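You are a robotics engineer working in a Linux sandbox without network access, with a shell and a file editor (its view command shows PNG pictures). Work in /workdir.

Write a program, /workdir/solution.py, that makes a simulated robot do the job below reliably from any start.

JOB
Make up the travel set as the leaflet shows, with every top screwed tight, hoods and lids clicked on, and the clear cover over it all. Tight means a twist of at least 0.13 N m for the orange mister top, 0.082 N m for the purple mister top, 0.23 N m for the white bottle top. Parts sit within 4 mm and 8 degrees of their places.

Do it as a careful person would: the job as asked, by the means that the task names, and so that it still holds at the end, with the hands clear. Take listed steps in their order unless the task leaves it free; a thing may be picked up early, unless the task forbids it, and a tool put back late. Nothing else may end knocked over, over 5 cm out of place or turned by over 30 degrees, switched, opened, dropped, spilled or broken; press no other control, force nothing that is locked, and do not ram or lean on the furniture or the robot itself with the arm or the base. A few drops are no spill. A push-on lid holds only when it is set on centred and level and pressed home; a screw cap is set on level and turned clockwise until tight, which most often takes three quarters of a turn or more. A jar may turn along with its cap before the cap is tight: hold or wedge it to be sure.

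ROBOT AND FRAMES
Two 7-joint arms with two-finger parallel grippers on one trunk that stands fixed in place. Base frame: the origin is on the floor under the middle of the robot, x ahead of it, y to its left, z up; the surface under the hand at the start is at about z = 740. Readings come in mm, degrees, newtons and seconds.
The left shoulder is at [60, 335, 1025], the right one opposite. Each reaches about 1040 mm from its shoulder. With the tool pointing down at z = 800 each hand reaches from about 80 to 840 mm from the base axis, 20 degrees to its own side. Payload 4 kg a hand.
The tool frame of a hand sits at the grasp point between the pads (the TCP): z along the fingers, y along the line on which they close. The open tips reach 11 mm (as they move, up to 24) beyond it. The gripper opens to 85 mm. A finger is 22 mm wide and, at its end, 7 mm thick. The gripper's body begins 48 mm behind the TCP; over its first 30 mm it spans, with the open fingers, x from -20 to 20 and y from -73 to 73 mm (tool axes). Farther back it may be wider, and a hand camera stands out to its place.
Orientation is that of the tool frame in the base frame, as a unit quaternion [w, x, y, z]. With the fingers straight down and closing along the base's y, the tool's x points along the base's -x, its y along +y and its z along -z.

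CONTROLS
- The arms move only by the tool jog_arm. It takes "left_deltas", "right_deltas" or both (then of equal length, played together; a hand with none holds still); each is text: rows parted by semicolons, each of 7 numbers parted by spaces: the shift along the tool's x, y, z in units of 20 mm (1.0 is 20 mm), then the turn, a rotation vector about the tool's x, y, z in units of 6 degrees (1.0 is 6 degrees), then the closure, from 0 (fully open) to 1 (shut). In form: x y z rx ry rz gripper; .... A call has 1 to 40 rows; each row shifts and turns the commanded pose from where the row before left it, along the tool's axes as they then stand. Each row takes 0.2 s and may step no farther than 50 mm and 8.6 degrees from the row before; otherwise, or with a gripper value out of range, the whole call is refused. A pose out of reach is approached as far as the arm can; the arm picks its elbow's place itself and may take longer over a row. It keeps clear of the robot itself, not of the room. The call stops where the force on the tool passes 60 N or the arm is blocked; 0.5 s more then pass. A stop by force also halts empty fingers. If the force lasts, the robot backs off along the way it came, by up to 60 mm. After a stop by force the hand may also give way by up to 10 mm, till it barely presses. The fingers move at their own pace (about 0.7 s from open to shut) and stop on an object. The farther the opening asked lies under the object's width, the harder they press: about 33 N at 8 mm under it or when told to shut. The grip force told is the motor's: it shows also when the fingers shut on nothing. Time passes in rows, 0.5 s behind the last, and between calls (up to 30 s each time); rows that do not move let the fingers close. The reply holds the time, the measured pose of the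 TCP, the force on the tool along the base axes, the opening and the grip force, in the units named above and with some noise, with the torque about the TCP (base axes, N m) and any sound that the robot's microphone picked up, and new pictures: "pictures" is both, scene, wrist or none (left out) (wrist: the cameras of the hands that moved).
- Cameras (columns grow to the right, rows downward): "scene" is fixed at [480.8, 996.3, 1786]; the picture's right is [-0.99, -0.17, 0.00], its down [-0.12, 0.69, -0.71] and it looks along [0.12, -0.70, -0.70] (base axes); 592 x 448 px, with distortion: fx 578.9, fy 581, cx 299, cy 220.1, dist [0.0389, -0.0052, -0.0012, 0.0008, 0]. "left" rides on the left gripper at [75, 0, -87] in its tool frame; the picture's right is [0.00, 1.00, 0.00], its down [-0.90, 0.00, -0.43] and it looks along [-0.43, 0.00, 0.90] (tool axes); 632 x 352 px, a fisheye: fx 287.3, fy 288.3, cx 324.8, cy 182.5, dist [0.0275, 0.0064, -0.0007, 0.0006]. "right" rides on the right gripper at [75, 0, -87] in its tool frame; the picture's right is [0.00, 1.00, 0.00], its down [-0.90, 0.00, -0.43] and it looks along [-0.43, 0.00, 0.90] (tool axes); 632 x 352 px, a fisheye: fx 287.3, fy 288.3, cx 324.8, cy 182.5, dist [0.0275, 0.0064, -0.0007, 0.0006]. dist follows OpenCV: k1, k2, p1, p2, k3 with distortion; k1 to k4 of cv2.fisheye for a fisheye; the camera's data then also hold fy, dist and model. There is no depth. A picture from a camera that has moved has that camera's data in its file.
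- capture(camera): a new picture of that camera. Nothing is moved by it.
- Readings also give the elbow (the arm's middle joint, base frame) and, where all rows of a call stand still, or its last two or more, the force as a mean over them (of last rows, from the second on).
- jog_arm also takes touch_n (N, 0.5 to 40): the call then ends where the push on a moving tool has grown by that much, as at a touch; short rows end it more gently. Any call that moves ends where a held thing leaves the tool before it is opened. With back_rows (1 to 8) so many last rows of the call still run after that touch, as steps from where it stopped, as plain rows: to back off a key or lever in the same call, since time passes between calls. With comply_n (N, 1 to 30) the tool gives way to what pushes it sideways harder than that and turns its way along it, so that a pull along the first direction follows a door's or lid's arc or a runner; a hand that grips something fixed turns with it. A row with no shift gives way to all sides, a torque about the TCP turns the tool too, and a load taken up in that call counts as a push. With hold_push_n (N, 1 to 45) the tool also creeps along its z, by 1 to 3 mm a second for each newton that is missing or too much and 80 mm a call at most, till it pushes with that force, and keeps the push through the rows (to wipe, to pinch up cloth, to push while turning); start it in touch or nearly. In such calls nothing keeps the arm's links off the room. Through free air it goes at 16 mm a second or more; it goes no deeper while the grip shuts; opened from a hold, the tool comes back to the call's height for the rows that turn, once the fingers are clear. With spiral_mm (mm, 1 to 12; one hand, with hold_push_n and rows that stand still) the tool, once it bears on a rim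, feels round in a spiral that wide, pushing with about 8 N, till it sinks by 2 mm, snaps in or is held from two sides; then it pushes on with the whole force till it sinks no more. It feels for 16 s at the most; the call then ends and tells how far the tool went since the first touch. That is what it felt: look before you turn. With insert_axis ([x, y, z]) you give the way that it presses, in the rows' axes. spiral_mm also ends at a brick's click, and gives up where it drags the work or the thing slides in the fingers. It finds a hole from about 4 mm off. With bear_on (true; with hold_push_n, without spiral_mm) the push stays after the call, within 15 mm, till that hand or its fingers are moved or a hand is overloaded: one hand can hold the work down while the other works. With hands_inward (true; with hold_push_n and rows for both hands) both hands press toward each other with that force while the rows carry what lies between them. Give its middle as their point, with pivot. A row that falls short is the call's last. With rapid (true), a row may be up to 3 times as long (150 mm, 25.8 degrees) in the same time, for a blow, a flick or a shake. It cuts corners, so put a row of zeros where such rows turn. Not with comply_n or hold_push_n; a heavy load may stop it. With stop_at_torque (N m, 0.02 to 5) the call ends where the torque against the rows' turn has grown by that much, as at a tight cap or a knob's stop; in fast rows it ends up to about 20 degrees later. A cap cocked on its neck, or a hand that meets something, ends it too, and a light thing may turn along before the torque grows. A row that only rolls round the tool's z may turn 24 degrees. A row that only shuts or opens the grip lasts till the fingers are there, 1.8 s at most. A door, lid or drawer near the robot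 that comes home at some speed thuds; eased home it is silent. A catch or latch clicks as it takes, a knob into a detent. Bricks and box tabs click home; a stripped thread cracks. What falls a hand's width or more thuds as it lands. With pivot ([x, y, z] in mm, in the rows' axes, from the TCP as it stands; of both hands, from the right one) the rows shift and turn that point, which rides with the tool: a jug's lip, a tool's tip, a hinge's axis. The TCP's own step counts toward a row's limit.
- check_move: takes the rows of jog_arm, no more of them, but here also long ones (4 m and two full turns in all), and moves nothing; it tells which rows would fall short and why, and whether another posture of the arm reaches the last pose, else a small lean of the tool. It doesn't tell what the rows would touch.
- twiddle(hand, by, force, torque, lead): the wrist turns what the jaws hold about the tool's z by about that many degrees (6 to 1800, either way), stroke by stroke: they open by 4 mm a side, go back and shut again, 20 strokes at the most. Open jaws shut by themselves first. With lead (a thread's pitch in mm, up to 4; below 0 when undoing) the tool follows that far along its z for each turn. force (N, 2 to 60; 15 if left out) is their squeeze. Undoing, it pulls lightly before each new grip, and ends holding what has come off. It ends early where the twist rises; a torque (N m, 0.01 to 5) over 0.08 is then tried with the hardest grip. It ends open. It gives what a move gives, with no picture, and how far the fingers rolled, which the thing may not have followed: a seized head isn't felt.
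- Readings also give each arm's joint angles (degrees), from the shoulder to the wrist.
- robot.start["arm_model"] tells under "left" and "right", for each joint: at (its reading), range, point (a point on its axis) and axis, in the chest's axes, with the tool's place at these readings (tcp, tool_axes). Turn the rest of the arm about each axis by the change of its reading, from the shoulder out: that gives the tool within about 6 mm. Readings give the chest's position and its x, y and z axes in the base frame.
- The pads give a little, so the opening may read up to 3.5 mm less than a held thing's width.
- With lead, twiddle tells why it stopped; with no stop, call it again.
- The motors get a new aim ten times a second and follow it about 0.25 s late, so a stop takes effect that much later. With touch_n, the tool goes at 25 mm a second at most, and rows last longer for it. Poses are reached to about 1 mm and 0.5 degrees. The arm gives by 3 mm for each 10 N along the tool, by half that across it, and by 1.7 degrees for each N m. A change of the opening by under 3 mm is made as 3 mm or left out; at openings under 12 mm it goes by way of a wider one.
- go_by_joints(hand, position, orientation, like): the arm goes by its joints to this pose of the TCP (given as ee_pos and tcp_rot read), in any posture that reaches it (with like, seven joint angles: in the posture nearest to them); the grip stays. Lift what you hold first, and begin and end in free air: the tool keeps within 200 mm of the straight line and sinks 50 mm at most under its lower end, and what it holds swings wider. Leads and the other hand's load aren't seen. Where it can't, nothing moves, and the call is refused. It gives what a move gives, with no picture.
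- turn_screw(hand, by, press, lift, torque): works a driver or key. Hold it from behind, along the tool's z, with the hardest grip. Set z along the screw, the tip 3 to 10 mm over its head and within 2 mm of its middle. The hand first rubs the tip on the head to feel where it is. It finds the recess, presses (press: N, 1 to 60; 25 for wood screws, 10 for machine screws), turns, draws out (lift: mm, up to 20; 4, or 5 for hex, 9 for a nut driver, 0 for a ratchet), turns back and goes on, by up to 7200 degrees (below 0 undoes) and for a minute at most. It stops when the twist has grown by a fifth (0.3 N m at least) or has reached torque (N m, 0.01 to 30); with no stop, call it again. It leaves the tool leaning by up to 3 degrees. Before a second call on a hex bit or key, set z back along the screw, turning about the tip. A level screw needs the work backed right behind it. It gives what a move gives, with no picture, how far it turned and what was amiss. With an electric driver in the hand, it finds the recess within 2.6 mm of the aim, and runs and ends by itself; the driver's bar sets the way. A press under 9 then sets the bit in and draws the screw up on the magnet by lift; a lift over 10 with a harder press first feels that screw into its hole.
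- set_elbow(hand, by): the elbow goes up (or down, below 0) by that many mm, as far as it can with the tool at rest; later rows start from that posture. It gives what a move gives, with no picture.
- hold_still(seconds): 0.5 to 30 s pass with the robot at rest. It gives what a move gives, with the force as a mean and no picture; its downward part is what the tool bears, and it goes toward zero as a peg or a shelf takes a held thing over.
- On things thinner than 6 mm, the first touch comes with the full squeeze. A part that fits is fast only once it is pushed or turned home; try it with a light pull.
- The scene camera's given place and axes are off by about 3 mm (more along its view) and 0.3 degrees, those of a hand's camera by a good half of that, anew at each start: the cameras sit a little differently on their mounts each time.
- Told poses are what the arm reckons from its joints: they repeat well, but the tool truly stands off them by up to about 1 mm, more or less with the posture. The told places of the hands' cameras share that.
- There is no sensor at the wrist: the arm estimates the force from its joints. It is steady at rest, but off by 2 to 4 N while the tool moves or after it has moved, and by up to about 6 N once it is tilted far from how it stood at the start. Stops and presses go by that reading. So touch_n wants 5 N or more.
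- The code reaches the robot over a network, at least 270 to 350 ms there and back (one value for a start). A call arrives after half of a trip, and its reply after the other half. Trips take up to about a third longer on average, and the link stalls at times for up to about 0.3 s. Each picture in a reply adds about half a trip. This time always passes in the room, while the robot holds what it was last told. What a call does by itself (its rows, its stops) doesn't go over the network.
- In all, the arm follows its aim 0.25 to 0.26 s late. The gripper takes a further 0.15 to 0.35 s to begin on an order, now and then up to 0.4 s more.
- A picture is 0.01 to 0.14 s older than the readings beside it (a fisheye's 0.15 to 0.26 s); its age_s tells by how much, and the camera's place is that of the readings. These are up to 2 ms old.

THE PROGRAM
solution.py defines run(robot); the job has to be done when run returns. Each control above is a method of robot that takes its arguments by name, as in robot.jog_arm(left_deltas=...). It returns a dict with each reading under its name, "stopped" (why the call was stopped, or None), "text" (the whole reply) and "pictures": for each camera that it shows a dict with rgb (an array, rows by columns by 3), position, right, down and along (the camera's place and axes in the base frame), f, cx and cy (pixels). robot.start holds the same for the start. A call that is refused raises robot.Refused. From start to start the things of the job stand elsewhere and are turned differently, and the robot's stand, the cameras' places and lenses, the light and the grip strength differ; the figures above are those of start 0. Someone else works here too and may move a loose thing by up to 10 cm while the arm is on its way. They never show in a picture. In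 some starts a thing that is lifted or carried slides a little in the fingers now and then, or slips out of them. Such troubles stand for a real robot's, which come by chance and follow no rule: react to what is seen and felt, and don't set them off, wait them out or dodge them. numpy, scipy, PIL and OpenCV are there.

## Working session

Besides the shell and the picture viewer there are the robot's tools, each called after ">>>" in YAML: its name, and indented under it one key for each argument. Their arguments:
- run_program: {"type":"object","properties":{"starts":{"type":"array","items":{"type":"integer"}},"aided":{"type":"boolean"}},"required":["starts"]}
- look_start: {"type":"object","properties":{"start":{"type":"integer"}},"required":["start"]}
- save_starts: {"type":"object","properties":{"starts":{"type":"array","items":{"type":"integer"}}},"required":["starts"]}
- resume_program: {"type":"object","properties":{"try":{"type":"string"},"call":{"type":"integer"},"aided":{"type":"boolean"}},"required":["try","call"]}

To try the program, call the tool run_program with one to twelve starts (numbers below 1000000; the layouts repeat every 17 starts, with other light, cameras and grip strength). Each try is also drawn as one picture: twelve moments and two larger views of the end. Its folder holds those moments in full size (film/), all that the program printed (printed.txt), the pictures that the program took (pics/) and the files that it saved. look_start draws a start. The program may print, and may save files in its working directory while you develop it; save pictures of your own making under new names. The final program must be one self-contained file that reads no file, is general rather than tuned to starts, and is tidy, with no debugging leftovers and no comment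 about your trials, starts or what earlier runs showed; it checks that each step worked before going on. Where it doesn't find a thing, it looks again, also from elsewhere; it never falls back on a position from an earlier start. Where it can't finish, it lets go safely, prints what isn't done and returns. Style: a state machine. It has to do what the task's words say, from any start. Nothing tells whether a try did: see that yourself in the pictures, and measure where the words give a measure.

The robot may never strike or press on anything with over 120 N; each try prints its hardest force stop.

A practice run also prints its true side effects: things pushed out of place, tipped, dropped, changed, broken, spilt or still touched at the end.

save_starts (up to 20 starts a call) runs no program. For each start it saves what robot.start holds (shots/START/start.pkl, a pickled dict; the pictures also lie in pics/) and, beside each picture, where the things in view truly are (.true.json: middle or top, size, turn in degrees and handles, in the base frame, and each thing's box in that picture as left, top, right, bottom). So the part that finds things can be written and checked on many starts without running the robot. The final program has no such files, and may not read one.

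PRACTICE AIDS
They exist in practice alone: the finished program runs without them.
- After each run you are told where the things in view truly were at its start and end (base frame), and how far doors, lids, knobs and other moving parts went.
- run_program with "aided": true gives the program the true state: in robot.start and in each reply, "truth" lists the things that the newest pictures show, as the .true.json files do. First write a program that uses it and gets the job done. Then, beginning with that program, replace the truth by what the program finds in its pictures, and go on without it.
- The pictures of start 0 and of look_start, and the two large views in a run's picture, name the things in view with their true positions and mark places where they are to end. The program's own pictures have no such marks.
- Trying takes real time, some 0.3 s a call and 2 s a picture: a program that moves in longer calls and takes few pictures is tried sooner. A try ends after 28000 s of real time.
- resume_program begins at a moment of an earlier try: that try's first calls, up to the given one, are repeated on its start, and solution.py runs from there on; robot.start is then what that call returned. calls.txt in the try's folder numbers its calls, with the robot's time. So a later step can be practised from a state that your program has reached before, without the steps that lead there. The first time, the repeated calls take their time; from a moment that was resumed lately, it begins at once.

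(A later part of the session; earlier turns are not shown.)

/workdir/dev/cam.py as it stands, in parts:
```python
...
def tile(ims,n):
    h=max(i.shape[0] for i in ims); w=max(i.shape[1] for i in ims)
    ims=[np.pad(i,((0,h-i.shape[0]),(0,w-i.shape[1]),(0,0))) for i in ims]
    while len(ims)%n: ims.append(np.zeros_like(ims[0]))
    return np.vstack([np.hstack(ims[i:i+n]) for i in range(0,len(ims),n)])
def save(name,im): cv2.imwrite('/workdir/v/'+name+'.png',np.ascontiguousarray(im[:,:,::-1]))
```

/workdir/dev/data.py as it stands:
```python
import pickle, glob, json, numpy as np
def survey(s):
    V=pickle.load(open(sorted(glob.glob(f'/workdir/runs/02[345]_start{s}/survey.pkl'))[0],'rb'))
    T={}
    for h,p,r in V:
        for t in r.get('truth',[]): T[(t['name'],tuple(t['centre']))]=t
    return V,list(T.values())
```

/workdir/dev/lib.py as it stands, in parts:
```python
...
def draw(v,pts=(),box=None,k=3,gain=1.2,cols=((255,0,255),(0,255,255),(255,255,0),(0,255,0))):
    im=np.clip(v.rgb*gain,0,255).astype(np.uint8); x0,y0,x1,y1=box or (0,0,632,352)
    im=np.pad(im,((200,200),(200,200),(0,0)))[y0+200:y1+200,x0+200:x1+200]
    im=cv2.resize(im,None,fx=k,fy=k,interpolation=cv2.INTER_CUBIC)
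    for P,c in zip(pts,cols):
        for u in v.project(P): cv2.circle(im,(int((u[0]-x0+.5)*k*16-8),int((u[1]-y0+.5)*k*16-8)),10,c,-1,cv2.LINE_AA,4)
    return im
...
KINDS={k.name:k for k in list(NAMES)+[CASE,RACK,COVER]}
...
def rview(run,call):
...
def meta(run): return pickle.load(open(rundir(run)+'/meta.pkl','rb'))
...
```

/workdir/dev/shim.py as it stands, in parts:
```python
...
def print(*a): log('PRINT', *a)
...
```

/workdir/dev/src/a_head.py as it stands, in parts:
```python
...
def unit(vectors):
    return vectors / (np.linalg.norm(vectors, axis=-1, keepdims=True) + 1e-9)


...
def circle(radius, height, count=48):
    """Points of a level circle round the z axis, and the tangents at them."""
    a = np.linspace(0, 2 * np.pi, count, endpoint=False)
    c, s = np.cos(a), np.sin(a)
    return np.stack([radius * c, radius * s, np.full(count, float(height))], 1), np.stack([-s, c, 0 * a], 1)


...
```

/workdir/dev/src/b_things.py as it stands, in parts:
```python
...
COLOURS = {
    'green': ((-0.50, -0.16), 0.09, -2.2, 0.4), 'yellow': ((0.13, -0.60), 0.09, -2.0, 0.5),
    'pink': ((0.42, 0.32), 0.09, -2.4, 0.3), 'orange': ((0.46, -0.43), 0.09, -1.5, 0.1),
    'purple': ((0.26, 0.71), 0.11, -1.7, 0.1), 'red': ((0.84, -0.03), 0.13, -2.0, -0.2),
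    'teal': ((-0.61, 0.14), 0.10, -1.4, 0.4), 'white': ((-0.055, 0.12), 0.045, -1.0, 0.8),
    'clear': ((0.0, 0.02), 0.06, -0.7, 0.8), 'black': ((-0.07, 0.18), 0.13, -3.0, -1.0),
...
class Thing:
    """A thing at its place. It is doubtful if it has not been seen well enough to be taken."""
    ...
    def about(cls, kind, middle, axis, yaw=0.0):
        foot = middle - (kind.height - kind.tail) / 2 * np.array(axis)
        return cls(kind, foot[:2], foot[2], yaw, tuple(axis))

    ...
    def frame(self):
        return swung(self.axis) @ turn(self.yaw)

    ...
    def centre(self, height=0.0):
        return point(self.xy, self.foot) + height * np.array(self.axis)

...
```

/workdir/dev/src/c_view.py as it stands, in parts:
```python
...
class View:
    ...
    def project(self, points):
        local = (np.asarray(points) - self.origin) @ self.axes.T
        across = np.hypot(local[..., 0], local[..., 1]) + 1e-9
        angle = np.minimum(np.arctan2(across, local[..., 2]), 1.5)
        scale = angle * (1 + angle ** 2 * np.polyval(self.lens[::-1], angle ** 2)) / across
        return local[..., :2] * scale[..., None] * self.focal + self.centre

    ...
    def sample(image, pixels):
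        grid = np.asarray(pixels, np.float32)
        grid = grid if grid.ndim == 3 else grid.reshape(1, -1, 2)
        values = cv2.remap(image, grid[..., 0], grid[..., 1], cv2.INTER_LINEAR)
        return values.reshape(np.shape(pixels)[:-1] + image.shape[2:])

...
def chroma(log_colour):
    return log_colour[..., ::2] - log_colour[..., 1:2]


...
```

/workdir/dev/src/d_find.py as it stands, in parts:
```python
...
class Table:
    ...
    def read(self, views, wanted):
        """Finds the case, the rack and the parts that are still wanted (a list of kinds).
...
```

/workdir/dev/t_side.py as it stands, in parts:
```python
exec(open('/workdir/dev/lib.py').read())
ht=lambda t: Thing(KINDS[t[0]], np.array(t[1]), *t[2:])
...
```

```bash
cd /workdir/runs; for d in 041_start{9,10,11,12,13,14}; do echo "### $d"; grep -h '!!' $d/log.txt | cut -c1-120 | sed 's/!! //; s/TROUBLE //' | awk '{c=$1; $1=""; if ($0==p) n++; else {if (p!="") print pc p (n>1?" x" n:""); p=$0; pc=c; n=1}} END {print pc p (n>1?" x" n:"")}'; done
```

```text
### 041_start9
122 DROP 5 [ 736. -230. 935.]
143 choose no hand has room or reach for the orange mister top x7
275 GIVEUP orange mister top at well 1
402 DROP 9 [ 558. -132. 840.]
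672 DROP 13 [539. 110. 782.]
721 DROP 14 [651. 259. 794.]
759 press_with_tips no hand has room or reach for the pot lid x7
885 GIVEUP pot lid at well 6
916 press_with_tips no hand has room or reach for the pot lid x8
1063 GIVEUP pot lid at well 7
1179 insert the funnel does not go in
1179 put_aside funnel at well 8 deliver
1216 DROP 17 [ 734. -327. 836.]
1308 insert the right arm stopped: stopped in row 8 (right hand): the held thing left the tool; the commanded
### 041_start10
140 DROP 5 [695. 89. 929.]
343 press_with_tips no hand has room or reach for the purple hood
426 DROP 9 [ 558. -203. 839.]
762 DROP 14 [639. 230. 794.]
816 DROP 15 [743. 307. 863.]
858 press_with_tips no hand has room or reach for the pot lid x7
984 GIVEUP pot lid at well 7
1029 DROP 17 [ 832. -332. 836.]
1092 choose no hand has room or reach for the spatula
1114 inspect no spatula is where one seemed to be
1145 aim the right arm stopped: stopped in row 11 (right hand): the held thing left the tool; the commanded p
1167 choose no hand has room or reach for the spatula x5
1273 GIVEUP spatula at well 10
### 041_start11
42 DROP 1 [ 693. -177. 782.]
302 DROP 7 [ 555. -205. 868.]
324 choose no hand has room or reach for the orange hood
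529 insert the orange hood does not go in
529 put_aside orange hood at well 1 deliver
720 insert the orange hood does not go in
720 put_aside orange hood at well 1 deliver
895 insert the orange hood does not go in
895 put_aside orange hood at well 1 deliver
1075 insert the orange hood does not go in
1075 put_aside orange hood at well 1 deliver
1260 insert the orange hood does not go in
1260 put_aside orange hood at well 1 deliver
1445 insert the orange hood does not go in
1445 GIVEUP orange hood at well 1
1445 put_aside orange hood at well 1 deliver
1476 DROP 8 [ 709. -166. 868.]
1695 insert the purple hood does not go in
1695 put_aside purple hood at well 2 deliver
1881 insert the purple hood does not go in
1881 put_aside purple hood at well 2 deliver
2083 insert the purple hood does not go in
2083 put_aside purple hood at well 2 deliver
2266 insert the purple hood does not go in
2266 put_aside purple hood at well 2 deliver
2459 insert the purple hood does not go in
2459 put_aside purple hood at well 2 deliver
2654 insert the purple hood does not go in
2654 put_aside purple hood at well 2 deliver
2833 insert the purple hood does not go in
2833 GIVEUP purple hood at well 2
2833 put_aside purple hood at well 2 deliver
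3083 DROP 13 [556. 212. 782.]
3142 press_with_tips no hand has room or reach for the pot lid x8
3289 GIVEUP pot lid at well 6
3336 DROP 16 [559. 258. 782.]
### 041_start12
23 DROP 0 [731. -26. 783.]
50 approach the mister bottle is not where it was seen x7
212 GIVEUP mister bottle at well 1
237 DROP 1 [ 634. -121. 782.]
424 insert the yellow bottle does not go in
424 put_aside yellow bottle at well 4 deliver
433 approach the yellow bottle is not where it was seen
599 press_with_tips no hand has room or reach for the purple hood
879 DROP 13 [589. 179. 781.]
936 press_with_tips no hand has room or reach for the pot lid x8
1085 GIVEUP pot lid at well 6
1111 DROP 15 [632. 240. 803.]
1168 DROP 16 [623. 104. 780.]
### 041_start13
24 DROP 0 [ 641. -171. 781.]
77 DROP 1 [ 645. -241. 781.]
170 DROP 4 [615. -58. 781.]
356 press_with_tips no hand has room or reach for the orange hood x2
770 approach the cream pot is not where it was seen
801 DROP 12 [595. 225. 782.]
878 press_with_tips no hand has room or reach for the pot lid x8
1025 GIVEUP pot lid at well 6
1077 DROP 16 [632. 42. 801.]
1169 aim the right arm stopped: stopped in row 9 (right hand): the held thing left the tool; the commanded po
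1209 choose no hand has room or reach for the spatula x2
### 041_start14
23 DROP 0 [653. -98. 782.]
48 approach the mister bottle is not where it was seen
161 DROP 3 [ 521. -130. 782.]
235 DROP 5 [ 840. -250. 915.]
425 DROP 8 [ 747. -397. 868.]
447 choose no hand has room or reach for the purple hood x4
704 insert the purple hood does not go in
704 put_aside purple hood at well 2 deliver
902 insert the purple hood does not go in
902 put_aside purple hood at well 2 deliver
1085 insert the purple hood does not go in
1085 GIVEUP purple hood at well 2
1085 put_aside purple hood at well 2 deliver
1310 DROP 12 [577. 198. 782.]
1410 press_with_tips no hand has room or reach for the pot lid x8
1557 GIVEUP pot lid at well 7
```

```bash
cd /workdir/runs; for s in 0 5 6 7 11 14; do echo "## $s"; grep -n "search .*hood\|inspected .*hood\|inspected choose \(orange\|purple\) ho\|plan .* \(orange\|purple\) ho\|truth.*hood.* t\(1[0-9][0-9]\|[5-9][0-9]\) " 041_start$s/log.txt | grep -v truth | head -9 | cut -c1-210; done; grep -h "truth" 041_start6/log.txt | awk '$1>430 && $1<470' | tail -2 | cut -c1-250
```

```text
## 0
555: 335     plan right orange ho(652.0,-306.0,740.0 y0.0 ax0.0,0.0) take [ 652. -306.  759.] h2.8 l37.0 r0.0 leave [778.7 150.6 862. ] h34.0 l37.0 r0.0 Hold(lean=37, height=19, short=0.0) 
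602: 360     search orange hood orange ho(567.4,-199.5,750.7 y0.0 t89 az126) 0.179
617: 367     search orange hood orange ho(568.3,-198.7,750.5 y0.0 t90 az127) 0.244
619: 367     inspected choose orange ho(568.2,-198.8,751.1 y-0.2 t90 az127)
621: 367     plan left orange ho(568.2,-198.8,751.1 y-0.2 t90 az127) take [ 564.5 -193.9  761.1] h-53.0 l25.5 r0.0 leave [ 595. -176.  761.] h-90.0 l25.0 r0.0 Hold(lean=-65, height=np.float64(6.0), short=np.flo
654: 387     search orange hood orange ho(596.7,-182.0,750.5 y-0.6 t93 az90) 0.216
656: 387     inspected choose orange ho(596.6,-182.0,752.3 y-0.2 t93 az90)
658: 387     plan right orange ho(596.6,-182.0,752.3 y-0.2 t93 az90) take [ 596.5 -163.7  758. ] h90.1 l-28.2 r0.0 leave [ 600.5 -170.1  758. ] h-47.6 l65.0 r0.0 Hold(lean=65, height=np.float64(18.0), short=np.
678: 399     plan left orange ho(605.4,-175.2,740.0 y-138.1 ax0.0,0.0) take [ 605.4 -175.2  759. ] h-43.1 l37.0 r0.0 leave [777.6 151.7 862. ] h-14.3 l37.0 r0.0 Hold(lean=37, height=19, short=0.0) 
## 5
584: 346     plan left orange ho(566.0,-298.0,740.0 y0.0 ax0.0,0.0) take [ 566. -298.  759.] h-51.4 l37.0 r0.0 leave [773.1 157.7 862. ] h-14.0 l37.0 r0.0 Hold(lean=37, height=19, short=0.0) 
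632: 372     search orange hood orange ho(491.7,-327.7,765.3 y-11.2 t178 az-92) 0.177
647: 379     search orange hood orange ho(491.4,-328.2,764.3 y-48.8 t179 az26) 0.303
649: 379     inspected choose orange ho(491.5,-328.2,764.0 y0.0 t180 az-180)
680: 394     search orange hood orange ho(491.0,-327.4,749.9 y0.3 ax9.2,3.1) 0.110
695: 401     search orange hood orange ho(491.6,-328.2,764.7 y-114.8 t178 az-34) 0.272
697: 401     inspected choose orange ho(491.8,-328.7,764.0 y0.0 t180 az-180)
728: 416     search orange hood orange ho(491.4,-328.1,765.3 y140.6 t179 az-54) 0.216
743: 423     search orange hood orange ho(491.3,-328.1,764.1 y-71.9 t178 az41) 0.281
## 6
679: 406     plan right orange ho(656.0,-298.0,740.0 y0.0 ax0.0,0.0) take [ 656. -298.  759.] h3.6 l37.0 r0.0 leave [723.  155.9 862. ] h36.5 l37.0 r0.0 Hold(lean=37, height=19, short=0.0) 
727: 432     search orange hood orange ho(676.6,-232.9,739.7 y3.5 ax-2.7,6.1) 0.210
742: 439     search orange hood orange ho(676.0,-230.6,738.9 y0.0 ax-0.7,0.3) 0.279
744: 439     inspected choose orange ho(675.8,-230.6,740.0 y0.0 ax0.0,0.0)
746: 439     plan right orange ho(675.8,-230.6,740.0 y0.0 ax0.0,0.0) take [ 675.8 -230.6  759. ] h-6.4 l37.0 r0.0 leave [721.5 153.9 862. ] h36.5 l37.0 r0.0 Hold(lean=37, height=19, short=0.0) 
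926: 603     plan right orange ho(676.3,-229.9,740.0 y0.0 ax0.0,0.0 ?) take [ 676.3 -229.9  759. ] h-6.4 l37.0 r0.0 leave [569.5  29.6 758.3] h35.6 l36.8 r0.0  VIA orange ho(570.0,30.0,740.0 y0.0 ax-0.0,-0.0)
935: 608     plan left orange ho(570.2,30.1,740.0 y42.4 ax0.0,0.0) take [570.2  30.1 759. ] h-30.9 l37.0 r0.0 leave [722.  153.7 862. ] h-15.3 l37.0 r0.0 Hold(lean=37, height=19, short=0.0) 
1142: 799     plan left orange ho(568.0,31.6,740.0 y42.4 ax0.0,0.0 ?) take [568.   31.6 759. ] h-30.9 l37.0 r0.0 leave [569.7  30.1 759.3] h-30.9 l37.0 r0.0  VIA orange ho(570.0,30.0,740.0 y0.0 ax-0.0,-0.0)
1151: 804     plan left orange ho(570.3,29.3,740.0 y42.8 ax0.0,0.0) take [570.3  29.3 759. ] h-30.9 l37.0 r0.0 leave [721.3 156.1 862. ] h-15.1 l37.0 r0.0 Hold(lean=37, height=19, short=0.0) 
## 7
705: 369     plan right purple ho(748.0,-396.0,740.0 y0.0 ax0.0,0.0) take [ 748. -396.  759.] h10.9 l37.0 r0.0 leave [779.8 109.9 862. ] h31.7 l37.0 r0.0 Hold(lean=37, height=19, short=0.0) 
753: 395     search purple hood purple ho(688.5,-57.5,782.9 y3.2 t93 az35) 0.178
768: 402     search purple hood purple ho(709.2,-44.6,779.8 y0.0 t90 az-146) 0.253
770: 402     inspected choose purple ho(708.9,-44.8,781.0 y-0.1 t88 az-146)
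772: 402     plan right purple ho(708.9,-44.8,781.0 y-0.1 t88 az-146) take [699.2 -51.5 788. ] h34.4 l63.2 r0.0 leave [598.2 -25.6 755.9] h-60.0 l-11.9 r0.0 Hold(lean=-25, height=np.float64(12.0), short=np.floa
803: 420     search purple hood purple ho(595.5,-27.6,741.2 y1.2 ax-1.2,9.1) 0.216
805: 420     inspected choose purple ho(595.0,-25.1,740.0 y0.0 ax0.0,0.0)
807: 420     plan left purple ho(595.0,-25.1,740.0 y0.0 ax0.0,0.0) take [595.  -25.1 759. ] h-33.9 l37.0 r0.0 leave [778.5 110.8 862. ] h-17.3 l37.0 r0.0 Hold(lean=37, height=19, short=0.0) 
1011: 608     plan left purple ho(595.0,-23.5,740.0 y0.0 ax0.0,0.0 ?) take [595.  -23.5 759. ] h-33.9 l37.0 r0.0 leave [625.8 174.7 758.8] h-15.8 l37.1 r0.0  VIA purple ho(625.0,175.0,740.0 y0.0 ax-0.0,-0.0)
## 11
477: 290     plan left orange ho(554.0,-204.0,740.0 y0.0 ax0.0,0.0) take [ 554. -204.  759.] h-47.5 l37.0 r0.0 leave [768.3 178.2 862. ] h-12.5 l37.0 r0.0 Hold(lean=37, height=19, short=0.0) 
526: 317     search orange hood orange ho(602.8,-175.5,740.5 y0.7 ax-5.5,3.9) 0.175
541: 324     search orange hood orange ho(600.7,-173.6,762.8 y121.6 t180 az103) 0.240
543: 324     inspected choose orange ho(600.7,-173.6,764.0 y0.0 t180 az-180)
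574: 339     search orange hood orange ho(601.6,-174.3,740.0 y0.0 ax-2.6,1.1) 0.168
589: 346     search orange hood orange ho(600.6,-174.4,740.0 y0.0 ax-0.3,0.8) 0.228
591: 346     inspected choose orange ho(600.6,-174.2,740.0 y0.0 ax0.0,0.0)
593: 346     plan right orange ho(600.6,-174.2,740.0 y0.0 ax0.0,0.0) take [ 600.6 -174.2  759. ] h40.6 l37.0 r0.0 leave [768.5 179.1 862. ] h36.0 l37.0 r0.0 Hold(lean=37, height=19, short=0.0) 
792: 529     plan right orange ho(601.0,-174.7,740.0 y0.0 ax0.0,0.0 ?) take [ 601.  -174.7  759. ] h40.6 l37.0 r0.0 leave [600.6  55.3 759.1] h35.8 l37.1 r0.0  VIA orange ho(600.0,55.0,740.0 y0.0 ax-0.0,-0.0)
## 14
684: 392     plan right orange ho(606.0,-298.0,740.0 y0.0 ax0.0,0.0) take [ 606. -298.  759.] h-4.1 l37.0 r0.0 leave [708.6 175.  862. ] h38.2 l37.0 r0.0 Hold(lean=37, height=19, short=0.0) 
727: 415     plan right purple ho(748.0,-396.0,740.0 y0.0 ax0.0,0.0) take [ 748. -396.  759.] h-5.1 l37.0 r0.0 leave [709.9 112.  862. ] h34.5 l37.0 r0.0 Hold(lean=37, height=19, short=0.0) 
774: 440     search purple hood purple ho(726.4,-434.8,741.8 y0.9 ax4.7,1.0) 0.179
789: 447     search purple hood purple ho(726.7,-435.4,763.0 y-167.2 t179 az28) 0.225
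791: 447     inspected choose purple ho(726.7,-434.9,764.0 y0.0 t180 az-180)
836: 469     search purple hood purple ho(726.4,-435.6,762.8 y143.0 t179 az17) 0.220
838: 469     inspected choose purple ho(726.7,-435.5,764.0 y0.0 t180 az-180)
883: 491     search purple hood purple ho(726.5,-435.3,762.7 y0.0 t179 az38) 0.227
885: 491     inspected choose purple ho(726.7,-435.2,764.0 y0.0 t180 az-180)
 443     truth travel case [703, 32] y-85 t0 [740, 770]; orange mister [669, -191] y-70 t0 [869, 893]; purple mister [542, -343] y-107 t0 [740, 764]
 449     truth travel case [703, 32] y-85 t0 [740, 770]; orange mister [695, 134] y139 t180 [868, 893]; purple mister [542, -343] y-107 t0 [740, 764]
```

```bash
cd /workdir/dev; cat > /tmp/v1.py <<'EOF'
exec(open('/workdir/dev/lib.py').read())
ims=[]
for run,calls,c in (('041_start6/',(436,437,438,439),(675.8,-230.6,752)),('041_start11/',(343,344,345,346),(600.6,-174.2,752)),('041_start14/',(444,445,446,447),(726.7,-435,752)),('041_start0/',(364,365,366,367),(568.2,-198.8,751))):
    for call in calls:
        try: v=rview(run,call)
        except Exception as e: print(run,call,repr(e)); continue
        u=v.project(np.array(c,float)).astype(int)
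        ims.append(draw(v,box=(u[0]-35,u[1]-35,u[0]+35,u[1]+35),k=4,gain=1.4))
save(tile(ims,4),'a')
EOF
cat cam.py | grep -A8 "def tile\|def save"; python /tmp/v1.py
```

```text
def tile(ims,n):
    h=max(i.shape[0] for i in ims); w=max(i.shape[1] for i in ims)
    ims=[np.pad(i,((0,h-i.shape[0]),(0,w-i.shape[1]),(0,0))) for i in ims]
    while len(ims)%n: ims.append(np.zeros_like(ims[0]))
    return np.vstack([np.hstack(ims[i:i+n]) for i in range(0,len(ims),n)])
def save(name,im): cv2.imwrite('/workdir/v/'+name+'.png',np.ascontiguousarray(im[:,:,::-1]))Traceback (most recent call last):
  File "/tmp/v1.py", line 9, in <module>
    save(tile(ims,4),'a')
    ~~~~^^^^^^^^^^^^^^^^^
  File "/workdir/dev/cam.py", line 44, in save
    def save(name,im): cv2.imwrite('/workdir/v/'+name+'.png',np.ascontiguousarray(im[:,:,::-1]))
                                   ~~~~~~~~~~~~~^~~~~
numpy._core._exceptions._UFuncNoLoopError: ufunc 'add' did not contain a loop with signature matching types (dtype('<U11'), dtype('uint8')) -> None
```

```bash
cd /workdir/dev; sed -i "s/save(tile(ims,4),'a')/save('a',tile(ims,4))/" /tmp/v1.py; python /tmp/v1.py
```

```text
(no output)
```

View /workdir/v/a.png

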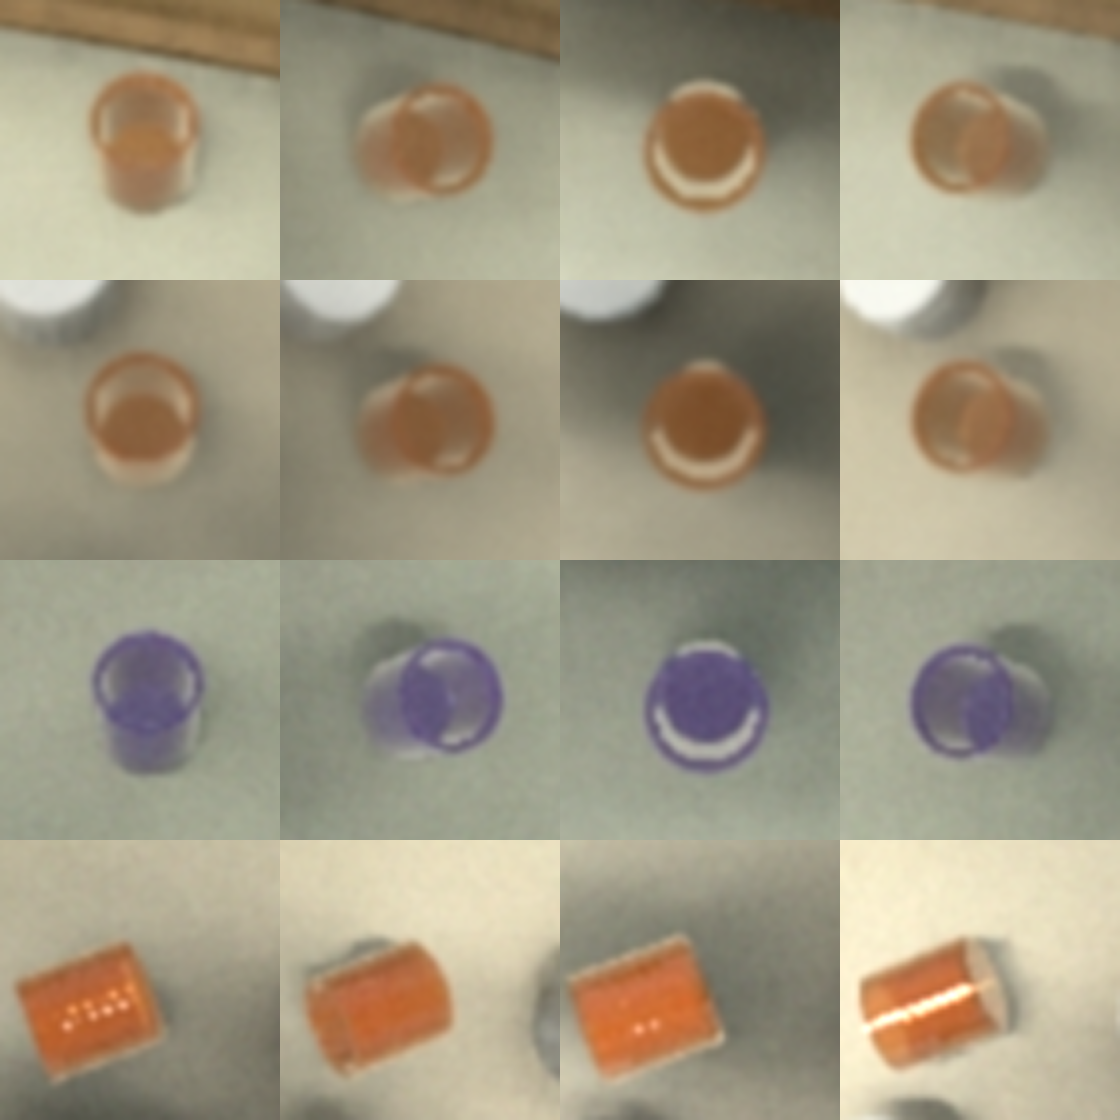

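```bash
cd /workdir/dev; cat > t_hood.py <<'EOF'
exec(open('/workdir/dev/lib.py').read())
ht = lambda t: Thing(KINDS[t[0]], np.array(t[1]), *t[2:])
def depth(views, part):
    tint = unit(np.array(COLOURS[part.kind.colour][0]))
    pts = part.centre() + np.vstack([circle(r, 23.5, 12)[0] for r in (3, 7)]) @ part.frame.T
    vals = np.concatenate([(chroma(v.sample(v.log, v.project(pts)) - v.table) @ tint)[v.sample(v.free, v.project(pts)) > 0.99] for v in views])
    return np.percentile(vals, 15), vals.mean()
for d in sorted(glob.glob('/workdir/runs/04[01]_*')):
    run = d.split('/')[-1] + '/'; m = meta(run); seen=set()
    for calls, name, things, c, r, s, truth in m.get('searches', []):
        if 'hood' not in name or len(calls) != 4 or r is None: continue
        part = ht(r); t = [t for t in truth if name.split()[0] in t['name'] and 'hood' in t['name']]
        key=(name,tuple(np.round(part.middle/8)))
        if key in seen: continue
        seen.add(key)
        try: views = [rview(run, c) for c in calls]
        except Exception as e: continue
        a, b = depth(views, part), depth(views, Thing.about(part.kind, part.middle, -np.array(part.axis)))
        print(run[:-1], calls[-1], name[:6], 't%.0f' % part.tilt, 'true', t and t[0]['tilt'], 'keep %.2f %.2f flip %.2f %.2f' % (*a, *b))
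EOF
python t_hood.py
```

```text
040_start18 203 purple t1 true 0 keep 0.66 0.72 flip 0.21 0.54
040_start18 209 orange t0 true 0 keep 0.51 0.61 flip 0.21 0.45
040_start19 409 purple t1 true 0 keep 0.65 0.71 flip 0.22 0.55
040_start19 415 orange t3 true 0 keep 0.54 0.61 flip 0.19 0.50
040_start22 225 purple t1 true 0 keep 0.69 0.73 flip 0.21 0.54
040_start22 231 orange t1 true 0 keep 0.60 0.65 flip 0.21 0.51
040_start24 225 purple t2 true 0 keep 0.68 0.73 flip 0.19 0.51
040_start24 231 orange t1 true 0 keep 0.62 0.67 flip 0.17 0.49
040_start25 271 purple t0 true 0 keep 0.67 0.72 flip 0.19 0.52
040_start25 277 orange t1 true 0 keep 0.55 0.63 flip 0.19 0.46
040_start3 214 purple t1 true 0 keep 0.66 0.72 flip 0.26 0.58
040_start3 220 orange t1 true 0 keep 0.57 0.63 flip 0.21 0.49
041_start0 367 orange t90 true 90 keep 0.34 0.46 flip 0.13 0.36
041_start0 387 orange t93 true 90 keep 0.36 0.48 flip 0.17 0.34
041_start0 616 orange t180 true 180 keep 0.21 0.35 flip 0.16 0.30
041_start10 364 purple t11 true 0 keep 0.76 0.84 flip 0.35 0.61
041_start11 324 orange t180 true 180 keep 0.22 0.35 flip 0.19 0.32
041_start11 1498 purple t180 true 180 keep 0.25 0.40 flip 0.22 0.36
041_start11 1518 purple t91 true 90 keep 0.42 0.55 flip 0.33 0.47
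041_start12 620 purple t15 true 0 keep 0.78 0.85 flip 0.35 0.63
041_start13 377 orange t14 true 0 keep 0.55 0.66 flip 0.10 0.41
041_start14 447 purple t179 true 180 keep 0.23 0.37 flip 0.20 0.34
041_start5 379 orange t179 true 180 keep 0.31 0.40 flip 0.16 0.33
041_start5 467 orange t93 true 180 keep 0.25 0.27 flip 0.20 0.25
041_start5 568 purple t13 true 0 keep 0.80 0.87 flip 0.34 0.60
041_start6 439 orange t1 true 0 keep 0.21 0.33 flip 0.23 0.36
041_start6 1786 purple t10 true 0 keep 0.78 0.84 flip 0.34 0.61
041_start6 1807 purple t11 true 0 keep 0.78 0.84 flip 0.35 0.60
041_start7 402 purple t90 true 90 keep 0.50 0.63 flip 0.37 0.54
041_start7 420 purple t9 true 180 keep 0.23 0.35 flip 0.25 0.41
041_start8 437 purple t11 true 0 keep 0.78 0.85 flip 0.35 0.61
```

```bash
cd /workdir/runs; awk '$1>=1498 && $1<=1545' 041_start11/log.txt | grep "plan\|inspected\|truth\|fit" | sed 's/travel case[^;]*;//; s/orange mister[^;]*;//g; s/np.float64//g' | cut -c1-290 | awk '{k=$0; sub(/^ *[0-9]+ */,"",k); if (k!=p) print; p=k}' | head -20
```

```text
1498     truth   purple mister [721, -136] y12 t180 [740, 764]
1498     fit purple ho(720.1,-135.8,762.7 y0.0 t180 az164) -> purple ho(720.1,-135.8,762.6 y111.6 t180 az-140) top [ 720.07 -135.84  738.64] s0.61
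1498     inspected choose purple ho(720.1,-135.8,764.0 y0.0 t180 az-180)
1498     plan left purple ho(720.1,-135.8,764.0 y0.0 t180 az-180) take [ 710.1 -135.8  758. ] h0.0 l45.0 r0.0 leave [585.8 -79.2 761. ] h-135.0 l-45.0 r0.0 Hold(lean=-135, height=(6.0), short=(-10.0)) VIA purple ho(581.5,-83.5,751.0 y45.0 t90 az45)
1502     truth   purple mister [721, -136] y12 t180 [740, 764]
1503     fit purple ho(720.1,-135.8,764.0 y0.0 t180 az-180) -> purple ho(719.0,-135.3,764.0 y-9.6 t179 az-5) top [ 719.64 -135.37  739.97] s0.64
1515     truth   purple mister [588, -73] y-46 t90 [736, 766]
1518     fit purple ho(596.2,-64.7,749.3 y0.0 t91 az-135) -> purple ho(596.1,-64.7,749.2 y0.2 t91 az-135) top [579.2  -81.69 748.94] s0.59
1518     inspected choose purple ho(596.1,-64.7,750.9 y0.2 t91 az-135)
1518     plan left purple ho(596.1,-64.7,750.9 y0.2 t91 az-135) take [583.4 -77.5 757.4] h-134.9 l-25.7 r0.0 leave [589.7 -61.  758. ] h-36.8 l65.0 r0.0 Hold(lean=65, height=(18.0), short=(6.666666666666668)) VIA purple ho(595.0,-65.0,740.0 y0.0 ax-0.0,-0.0)
1522     truth   purple mister [588, -73] y-46 t90 [736, 766]
1523     fit purple ho(596.1,-64.7,750.9 y0.2 t91 az-135) -> purple ho(594.7,-65.5,750.8 y0.2 t91 az-135) top [577.77 -82.51 750.57] s0.65
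1531     plan left purple ho(595.1,-65.4,740.0 y98.2 ax0.0,0.0) take [595.1 -65.4 759. ] h-36.8 l37.0 r0.0 leave [766.1 118.9 862. ] h-17.0 l37.0 r0.0 Hold(lean=37, height=19, short=0.0) 
1534     truth   purple mister [595, -65] y-1 t180 [740, 764]
1535     fit purple ho(595.1,-64.0,740.0 y98.2 ax0.0,0.0) -> purple ho(594.3,-64.8,740.0 y98.2 ax-0.0,-0.0) top [594.33 -64.77 763.97] s0.49
1541     truth   purple mister [735, 129] y19 t180 [869, 893]
1541     fit purple ho(734.6,129.1,869.1 y118.0 ax-0.2,-0.1) -> purple ho(734.6,129.1,868.9 y118.0 ax-0.2,-0.1) top [734.47 129.03 892.94] s0.75
1541     fit purple mi(766.3,118.4,824.5 y-92.4 ax0.0,0.0) -> purple mi(766.0,118.1,824.5 y-92.4 ax-0.3,0.2) top [765.84 118.25 862.47] s0.78
```

```bash
cd /workdir/runs; f(){ awk -v a=$2 -v b=$3 '$1>=a && $1<=b' 041_start$1/log.txt | grep "$4" | sed 's/travel case[^;]*;//; s/np.float64//g; s/  */ /g' | cut -c1-${5:-230} | awk '{k=$0; sub(/^ *[0-9]+ */,"",k); if (k!=p) print; p=k}' | head -${6:-12}; }; declare -f f > /tmp/f.sh; echo top7; f 7 140 180 "plan\|inspected\|search"; echo top6;  f 6 250 330 "plan\|inspected\|search"; echo top10;  f 10 145 200 "plan\|inspected\|search"; echo mister12; f 12 30 75 "plan\|inspected\|search\|fit\|!!"; echo mister14; f 14 30 90 "plan\|inspected\|fit\|!!"; echo; f 2 540 640 "plan\|inspected\|!!\|reach" 260
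```

```text
top7
 147 search orange mister top orange mi(681.9,-137.5,753.5 y1.0 t89 az30) 0.182
 154 search orange mister top orange mi(681.7,-137.5,751.9 y-0.0 t92 az30) 0.251
 154 inspected choose orange mi(681.6,-137.6,752.7 y-0.0 t92 az30)
 169 search orange mister top orange mi(681.5,-137.0,753.8 y0.5 t90 az30) 0.238
 176 search orange mister top orange mi(681.5,-137.3,752.0 y0.1 t92 az30) 0.248
 176 inspected choose orange mi(681.7,-137.4,752.6 y-0.1 t92 az29)
top6
 255 search purple mister top purple mi(822.8,-32.8,782.0 y0.8 t160 az-109) 0.143
 262 search purple mister top purple mi(832.6,-40.4,767.7 y-0.1 t130 az-164) 0.358
 262 inspected choose purple mi(832.6,-40.4,769.8 y-0.0 t130 az-164)
 277 search purple mister top purple mi(831.9,-39.5,766.6 y0.4 t129 az-164) 0.279
 284 search purple mister top purple mi(830.9,-40.3,769.8 y-0.0 t130 az-164) 0.330
 284 inspected choose purple mi(830.7,-40.3,769.6 y-0.0 t130 az-164)
 284 plan right purple mi(830.7,-40.3,769.6 y-0.0 t130 az-164) take [831.1 -40.2 778.5] h16.0 l24.8 r0.0 leave [555. -14. 758.7] h90.0 l-15.0 r0.0 Hold(lean=-105, height=(-6.0), short=(-6.666666666666666)) VIA purple mi(555.0,-20.
 302 search purple mister top purple mi(554.3,-23.3,752.7 y-0.2 t91 az-90) 0.407
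 302 inspected choose purple mi(554.3,-23.3,752.2 y0.0 t91 az-90)
 302 plan left purple mi(554.3,-23.3,752.2 y0.0 t91 az-90) take [554.3 -31.3 758.8] h-90.3 l-25.7 r0.0 leave [720.5 96.5 836. ] h-11.8 l65.0 r0.0 Hold(lean=65, height=(8.0), short=(6.666666666666668)) 
top10
 154 search orange mister top orange mi(571.8,160.8,754.2 y-0.1 t103 az102) 0.273
 160 search orange mister top orange mi(571.8,161.2,755.0 y0.1 t103 az101) 0.312
 160 inspected choose orange mi(571.8,161.2,755.3 y-0.0 t103 az101)
 160 plan left orange mi(571.8,161.2,755.3 y-0.0 t103 az101) take [571.9 160.7 758.8] h-78.6 l8.0 r0.0 leave [570. -1.3 755.3] h-90.0 l-5.0 r0.0 Hold(lean=-95, height=(-1.333333333333333), short=(-3.333333333333333)) VIA orange mi
 180 search orange mister top orange mi(567.5,0.0,751.4 y-0.1 t90 az90) 0.305
 180 inspected choose orange mi(567.5,0.1,752.1 y0.0 t90 az90)
 180 plan right orange mi(567.5,0.1,752.1 y0.0 t90 az90) take [567.5 8.1 758.7] h90.1 l-25.5 r0.0 leave [707.4 174.9 836. ] h30.2 l65.0 r0.0 Hold(lean=65, height=(8.0), short=(6.666666666666668)) 
mister12
 38 search mister bottle mister bo(731.0,-25.5,770.6 y0.0 ax-0.1,0.0) 0.253
 45 search mister bottle mister bo(731.0,-23.5,762.5 y-1.8 ax-0.1,-2.4) 0.281
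 45 fit mister bo(731.0,-23.5,762.5 y0.0 ax-0.1,-2.4) -> mister bo(731.6,-23.9,763.0 y0.0 ax-0.7,-2.2) top [730.51 -27.39 852.88] s0.45
 45 inspected choose mister bo(731.6,-23.9,763.0 y0.0 ax-0.7,-2.2)
 45 plan left mister bo(731.6,-23.9,763.0 y0.0 ax-0.7,-2.2) take [730.9 -26.2 822.9] h-28.1 l36.5 r0.0 leave [757.3 182.9 808. ] h-12.3 l37.0 r0.0 Hold(lean=37, height=60, short=0.0) 
 50 fit mister bo(728.7,-22.5,763.0 y0.0 ax-0.7,-2.2) -> mister bo(730.0,-22.2,762.9 y0.0 ax-0.7,-2.2) top [728.97 -25.77 852.85] s0.57
 50 !! TROUBLE approach the mister bottle is not where it was seen
 65 search mister bottle mister bo(731.5,-24.5,770.1 y-0.0 ax-0.2,-0.6) 0.243
 72 search mister bottle mister bo(730.7,-23.6,764.2 y-1.0 ax0.7,-3.0) 0.269
 72 fit mister bo(730.7,-23.6,764.2 y0.0 ax0.7,-3.0) -> mister bo(730.8,-24.1,763.7 y-0.4 ax0.8,-2.6) top [732.12 -28.1 853.6 ] s0.43
 72 inspected choose mister bo(730.8,-24.1,763.7 y-0.4 ax0.8,-2.6)
 72 plan left mister bo(730.8,-24.1,763.7 y-0.4 ax0.8,-2.6) take [731.7 -26.8 823.6] h-28.2 l35.1 r0.0 leave [757.4 183. 808. ] h-12.3 l37.0 r0.0 Hold(lean=37, height=60, short=0.0) 
mister14
 44 fit mister bo(934.0,71.3,741.5 y0.0 ax-6.4,-5.7) -> mister bo(933.6,71.4,741.0 y2.6 ax-5.9,-5.8) top [924.4 62.3 830.04] s0.42
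 44 inspected choose mister bo(929.0,66.9,740.0 y0.0 ax0.0,0.0)
 44 plan left mister bo(929.0,66.9,740.0 y0.0 ax0.0,0.0) take [929. 66.9 800. ] h-17.1 l44.0 r0.0 leave [707.2 172.5 808. ] h-14.1 l44.0 r0.0 Hold(lean=44, height=60, short=0.0) 
 48 fit mister bo(923.7,73.3,740.0 y0.0 ax0.0,0.0) -> mister bo(924.2,72.5,740.0 y-0.0 ax-0.0,0.0) top [924.2 72.46 830. ] s0.32
 48 !! TROUBLE approach the mister bottle is not where it was seen
 70 fit mister bo(655.3,-152.7,753.8 y0.0 t88 az-88) -> mister bo(655.3,-152.7,753.7 y-0.1 t88 az-88) top [ 658.85 -242.6 757.26] s0.43
 70 inspected choose mister bo(655.3,-152.7,756.5 y-0.1 t88 az-88)
 70 plan right mister bo(655.3,-152.7,756.5 y-0.1 t88 az-88) take [ 653.9 -187.4 767.5] h92.3 l52.7 r-16.0 leave [ 655.4 -160. 775. ] h87.5 l-35.0 r0.0 Hold(lean=-35, height=(35.0), short=(-10.0)) VIA mister bo(655.0,-170.0,740.0 
 74 fit mister bo(655.3,-152.7,756.5 y-0.1 t88 az-88) -> mister bo(656.5,-154.7,756.3 y-0.6 t88 az-88) top [ 659.19 -244.54 760.04] s0.44
 82 plan left mister bo(655.9,-169.6,740.0 y-5.2 ax0.0,0.0) take [ 655.9 -169.6 800. ] h-40.3 l37.0 r0.0 leave [708.6 173.3 808. ] h-14.0 l37.0 r0.0 Hold(lean=37, height=60, short=0.0) 
 87 fit mister bo(657.2,-169.4,740.0 y-5.2 ax0.0,0.0) -> mister bo(656.9,-169.9,740.0 y-5.2 ax0.0,0.0) top [ 657. -169.89 830.05] s0.79

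 557 inspected choose white bot(666.5,-399.4,762.0 y0.0 t180 az-180)
 557 plan right white bot(666.5,-399.4,762.0 y0.0 t180 az-180) take [ 663.6 -397.7 756.7] h-30.0 l65.0 r0.0 leave [ 634. -339. 756.8] h-45.0 l-25.0 r0.0 Hold(lean=-115, height=(5.333333333333334), short=(-3.333333333333333)) VIA white bot(637.8,-342.8,753.5 y1
 562 . jog r 1554s [ 667. -396.5 788.8] h-109.0 l63.1 r0.2 F [-1.1, -1.4, -0.7] o 40.3 0.1 J ['right hand out of reach, approached as far as the arm can: row 12 (row 12: joint 4, 6 at its end (1 is at the shoulder); short by 1.0 mm and']
 562 !! TROUBLE grip the right arm stopped: out of reach
 562 PRINT grip: the right arm stopped: out of reach
 584 inspected choose white bot(666.6,-399.7,762.0 y0.0 t180 az-180)
 584 plan right white bot(666.6,-399.7,762.0 y0.0 t180 az-180) take [ 663.7 -398. 756.7] h-30.0 l65.0 r0.0 leave [ 659. -339. 756.8] h-45.0 l-25.0 r0.0 Hold(lean=-115, height=(5.333333333333334), short=(-3.333333333333333)) VIA white bot(662.8,-342.8,753.5 y13
 589 . jog r 1656s [ 666.9 -398.9 787.7] h-110.2 l60.9 r-0.0 F [-0.5, -2.1, -0.5] o 39.7 0.0 J ['right hand out of reach, approached as far as the arm can: row 12 (row 12: joint 4, 6 at its end (1 is at the shoulder); short by 2.0 mm and']
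 589 !! TROUBLE grip the right arm stopped: out of reach
 589 PRINT grip: the right arm stopped: out of reach
 611 inspected choose white bot(666.5,-399.4,762.0 y0.0 t180 az-180)
 611 plan right white bot(666.5,-399.4,762.0 y0.0 t180 az-180) take [ 663.2 -400. 756.7] h10.0 l55.0 r0.0 leave [ 660. -340.7 756.8] h-90.0 l-35.0 r0.0 Hold(lean=-125, height=(5.333333333333334), short=(-3.333333333333333)) VIA white bot(660.0,-346.0,753.5 y90
```

```bash
cd /workdir/runs; . /tmp/f.sh; P="plan\|inspected\|search\|fit\|!!\|truth.*spatula"; for a in "0 1396 1401" "2 1215 1223" "2 1280 1296" "8 1190 1196" "8 1275 1351" "10 1085 1167" "13 1160 1240"; do echo "## $a"; f $a "$P" 200 17 | grep -v "truth" ; set -- $a; f $1 $2 $3 "truth.*spatula" 400 40 | grep -o "^ *[0-9]* \|cream spatula[^;]*" | paste - - | awk '{k=$0; sub(/^ *[0-9]+ */,"",k); if (k!=p) print; p=k}' | head -5; done
```

```text
## 0 1396 1401
1401 search spatula spatula(747.2,-301.0,766.1 y-0.0 ax-1.2,-4.3) 0.135
1401 fit spatula(747.2,-301.0,766.1 y100.0 ax-1.2,-4.3) -> spatula(747.0,-301.2,764.8 y97.3 ax-1.0,-1.8) top [ 745.63 -303.68 842.75] s0.40
1401 !! TROUBLE inspect no spatula is where one seemed to be
1398 	cream spatula [746, -302] y-114 t1 [746, 824]
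## 2 1215 1223
1217 fit dropper(708.0,-47.3,748.0 y-82.0 ax2.0,-3.5) -> dropper(706.2,-42.2,748.0 y-82.0 ax1.7,-3.5) top [708.74 -47.37 832.77] s0.95
1223 search spatula spatula(766.6,-317.6,820.9 y-10.4 t174 az160) 0.121
1223 fit spatula(766.6,-317.6,820.9 y40.0 t174 az160) -> spatula(766.5,-317.3,820.9 y48.0 t174 az164) top [ 758.39 -315.03 743.38] s0.40
1223 !! TROUBLE inspect no spatula is where one seemed to be
1220 	cream spatula [764, -317] y-103 t0 [746, 824]
## 2 1280 1296
1289 search spatula spatula(764.2,-316.5,761.5 y4.0 ax-2.4,0.1) 0.128
1289 fit spatula(764.2,-316.5,761.5 y120.0 ax-2.4,0.1) -> spatula(764.4,-316.0,760.2 y117.0 ax-2.5,-0.4) top [ 760.99 -316.45 838.13] s0.45
1289 inspected choose spatula(764.4,-316.0,760.2 y117.0 ax-2.5,-0.4)
1289 plan right spatula(764.4,-316.0,760.2 y117.0 ax-2.5,-0.4) take [ 761.4 -316.4 828.1] h27.0 l20.4 r0.0 leave [714.9 -93.2 816. ] h7.8 l18.0 r0.0 Hold(lean=18, height=68, short=0.0) 
1293 fit spatula(762.0,-315.3,760.2 y117.0 ax-2.5,-0.4) -> spatula(762.6,-315.1,760.2 y116.6 ax-2.5,-0.4) top [ 759.24 -315.54 838.15] s0.48
1296 !! TROUBLE grip the fingers did not close on the spatula
1280 	cream spatula [764, -317] y-103 t0 [746, 824]
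## 8 1190 1196
1196 search spatula spatula(779.2,-308.5,765.3 y1.9 ax-1.7,-1.2) 0.137
1196 fit spatula(779.2,-308.5,765.3 y100.0 ax-1.7,-1.2) -> spatula(779.5,-308.0,764.5 y100.9 ax-2.3,-1.7) top [ 776.29 -310.25 842.45] s0.37
1196 !! TROUBLE inspect no spatula is where one seemed to be
1193 	cream spatula [779, -308] y-113 t0 [746, 824]
## 8 1275 1351
1284 search spatula spatula(779.2,-308.7,765.6 y1.5 ax-0.9,1.7) 0.154
1284 fit spatula(779.2,-308.7,765.6 y20.0 ax-0.9,1.7) -> spatula(779.3,-308.9,764.6 y18.6 ax-1.3,1.9) top [ 777.48 -306.34 842.51] s0.44
1284 inspected choose spatula(779.3,-308.9,764.6 y18.6 ax-1.3,1.9)
1284 plan right spatula(779.3,-308.9,764.6 y18.6 ax-1.3,1.9) take [ 777.7 -306.7 832.5] h-71.4 l20.2 r0.0 leave [641.5 -82.4 816. ] h-0.0 l18.0 r0.0 Hold(lean=18, height=68, short=0.0) 
1288 fit spatula(781.1,-308.5,764.6 y18.6 ax-1.3,1.9) -> spatula(780.3,-308.7,764.6 y19.2 ax-1.4,1.9) top [ 778.46 -306.21 842.5 ] s0.39
1291 !! TROUBLE grip the fingers did not close on the spatula
1313 search spatula spatula(779.4,-309.0,764.0 y3.4 ax-1.4,-0.4) 0.152
1313 fit spatula(779.4,-309.0,764.0 y120.0 ax-1.4,-0.4) -> spatula(779.3,-309.0,763.8 y107.3 ax-1.3,-0.3) top [ 777.56 -309.32 841.76] s0.46
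1313 inspected choose spatula(779.3,-309.0,763.8 y107.3 ax-1.3,-0.3)
1313 plan right spatula(779.3,-309.0,763.8 y107.3 ax-1.3,-0.3) take [ 777.8 -309.3 831.8] h17.3 l19.3 r0.0 leave [641.2 -82.4 816. ] h0.1 l18.0 r0.0 Hold(lean=18, height=68, short=0.0) 
1317 fit spatula(783.3,-307.8,763.8 y107.3 ax-1.3,-0.3) -> spatula(782.4,-307.7,763.7 y103.8 ax-1.3,-0.2) top [ 780.68 -307.95 841.72] s0.54
1322 !! TROUBLE aim the right arm stopped: stopped in row 12 (right hand): the held thing left the tool; the commanded pose is now the measured one
1275 	cream spatula [779, -308] y-113 t0 [746, 824]
1296 	cream spatula [778, -308] y-82 t0 [746, 824]
1327 	cream spatula [634, -197] y-26 t90 [740, 749]
## 10 1085 1167
1086 fit dropper(698.0,-30.0,748.0 y-77.8 ax-4.0,-0.0) -> dropper(700.4,-31.9,748.0 y-77.8 ax-3.8,0.2) top [694.71 -31.64 832.77] s0.95
1092 search spatula spatula(805.6,-287.1,765.3 y-1.2 ax-2.9,1.1) 0.145
1092 fit spatula(805.6,-287.1,765.3 y0.0 ax-2.9,1.1) -> spatula(805.4,-287.1,765.6 y-0.4 ax-2.5,1.1) top [ 801.98 -285.58 843.54] s0.43
1092 inspected choose spatula(805.4,-287.1,765.6 y-0.4 ax-2.5,1.1)
1092 !! TROUBLE choose no hand has room or reach for the spatula
1114 search spatula spatula(806.1,-287.2,761.8 y1.2 ax-1.1,-0.8) 0.157
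1114 fit spatula(806.1,-287.2,761.8 y120.0 ax-1.1,-0.8) -> spatula(805.9,-286.6,762.8 y123.8 ax-0.7,-1.7) top [ 804.89 -289.02 840.78] s0.41
1114 !! TROUBLE inspect no spatula is where one seemed to be
1136 search spatula spatula(805.3,-286.6,764.8 y0.9 ax-0.9,0.9) 0.149
1136 fit spatula(805.3,-286.6,764.8 y120.0 ax-0.9,0.9) -> spatula(805.6,-286.7,764.8 y120.0 ax-2.1,0.8) top [ 802.68 -285.58 842.77] s0.43
1136 inspected choose spatula(805.6,-286.7,764.8 y120.0 ax-2.1,0.8)
1136 plan right spatula(805.6,-286.7,764.8 y120.0 ax-2.1,0.8) take [ 803. -285.7 832.8] h30.0 l19.4 r0.0 leave [707.9 -73.5 816. ] h12.4 l18.0 r0.0 Hold(lean=18, height=68, short=0.0) 
1140 fit spatula(806.0,-287.4,764.8 y120.0 ax-2.1,0.8) -> spatula(807.3,-288.1,764.8 y120.4 ax-2.1,0.8) top [ 804.43 -287.03 842.76] s0.57
1089 	cream spatula [806, -288] y-59 t0 [746, 824]
1150 	cream spatula [689, -281] y153 t90 [739, 749]
## 13 1160 1240
1160 search spatula spatula(754.8,-327.7,765.5 y-1.7 ax0.4,0.8) 0.159
1160 fit spatula(754.8,-327.7,765.5 y120.0 ax0.4,0.8) -> spatula(754.7,-327.9,765.9 y120.8 ax0.8,1.9) top [ 755.8 -325.28 843.83] s0.46
1160 inspected choose spatula(754.7,-327.9,765.9 y120.8 ax0.8,1.9)
1160 plan right spatula(754.7,-327.9,765.9 y120.8 ax0.8,1.9) take [ 755.7 -325.6 833.8] h30.8 l16.3 r0.0 leave [713.5 -85.8 816. ] h15.1 l18.0 r0.0 Hold(lean=18, height=68, short=0.0) 
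1164 fit spatula(758.9,-327.8,765.9 y120.8 ax0.8,1.9) -> spatula(757.7,-327.9,765.9 y124.5 ax0.7,2.0) top [ 758.65 -325.13 843.8 ] s0.55
1169 !! TROUBLE aim the right arm stopped: stopped in row 9 (right hand): the held thing left the tool; the commanded pose is now the measured one
1184 search spatula spatula(809.8,-296.1,742.9 y-0.2 t90 az-40) 0.320
1191 search spatula spatula(811.3,-298.1,745.6 y2.1 t90 az-40) 0.422
1191 fit spatula(811.3,-298.1,745.6 y40.0 t90 az-40) -> spatula(810.4,-297.4,745.5 y40.1 t90 az-40) top [ 870.35 -347.31 745.56] s0.78
1191 inspected choose spatula(810.4,-297.4,747.8 y40.1 t90 az-40)
1191 plan right spatula(810.4,-297.4,747.8 y40.1 t90 az-40) take [ 860.7 -339.3 757.9] h-39.8 l35.1 r0.0 leave [ 655. -356.5 758. ] h-90.0 l35.0 r0.0 Hold(lean=125, height=(65.5), short=(10.0)) VIA sp
1195 fit spatula(810.4,-297.4,747.8 y40.1 t90 az-40) -> spatula(811.5,-295.2,747.9 y39.4 t90 az-40) top [ 870.91 -345.74 747.8 ] s0.79
1160 	cream spatula [755, -328] y-69 t0 [746, 824]
1174 	cream spatula [842, -324] y-130 t90 [738, 750]
1206 	cream spatula [654, -333] y-178 t90 [738, 749]
```

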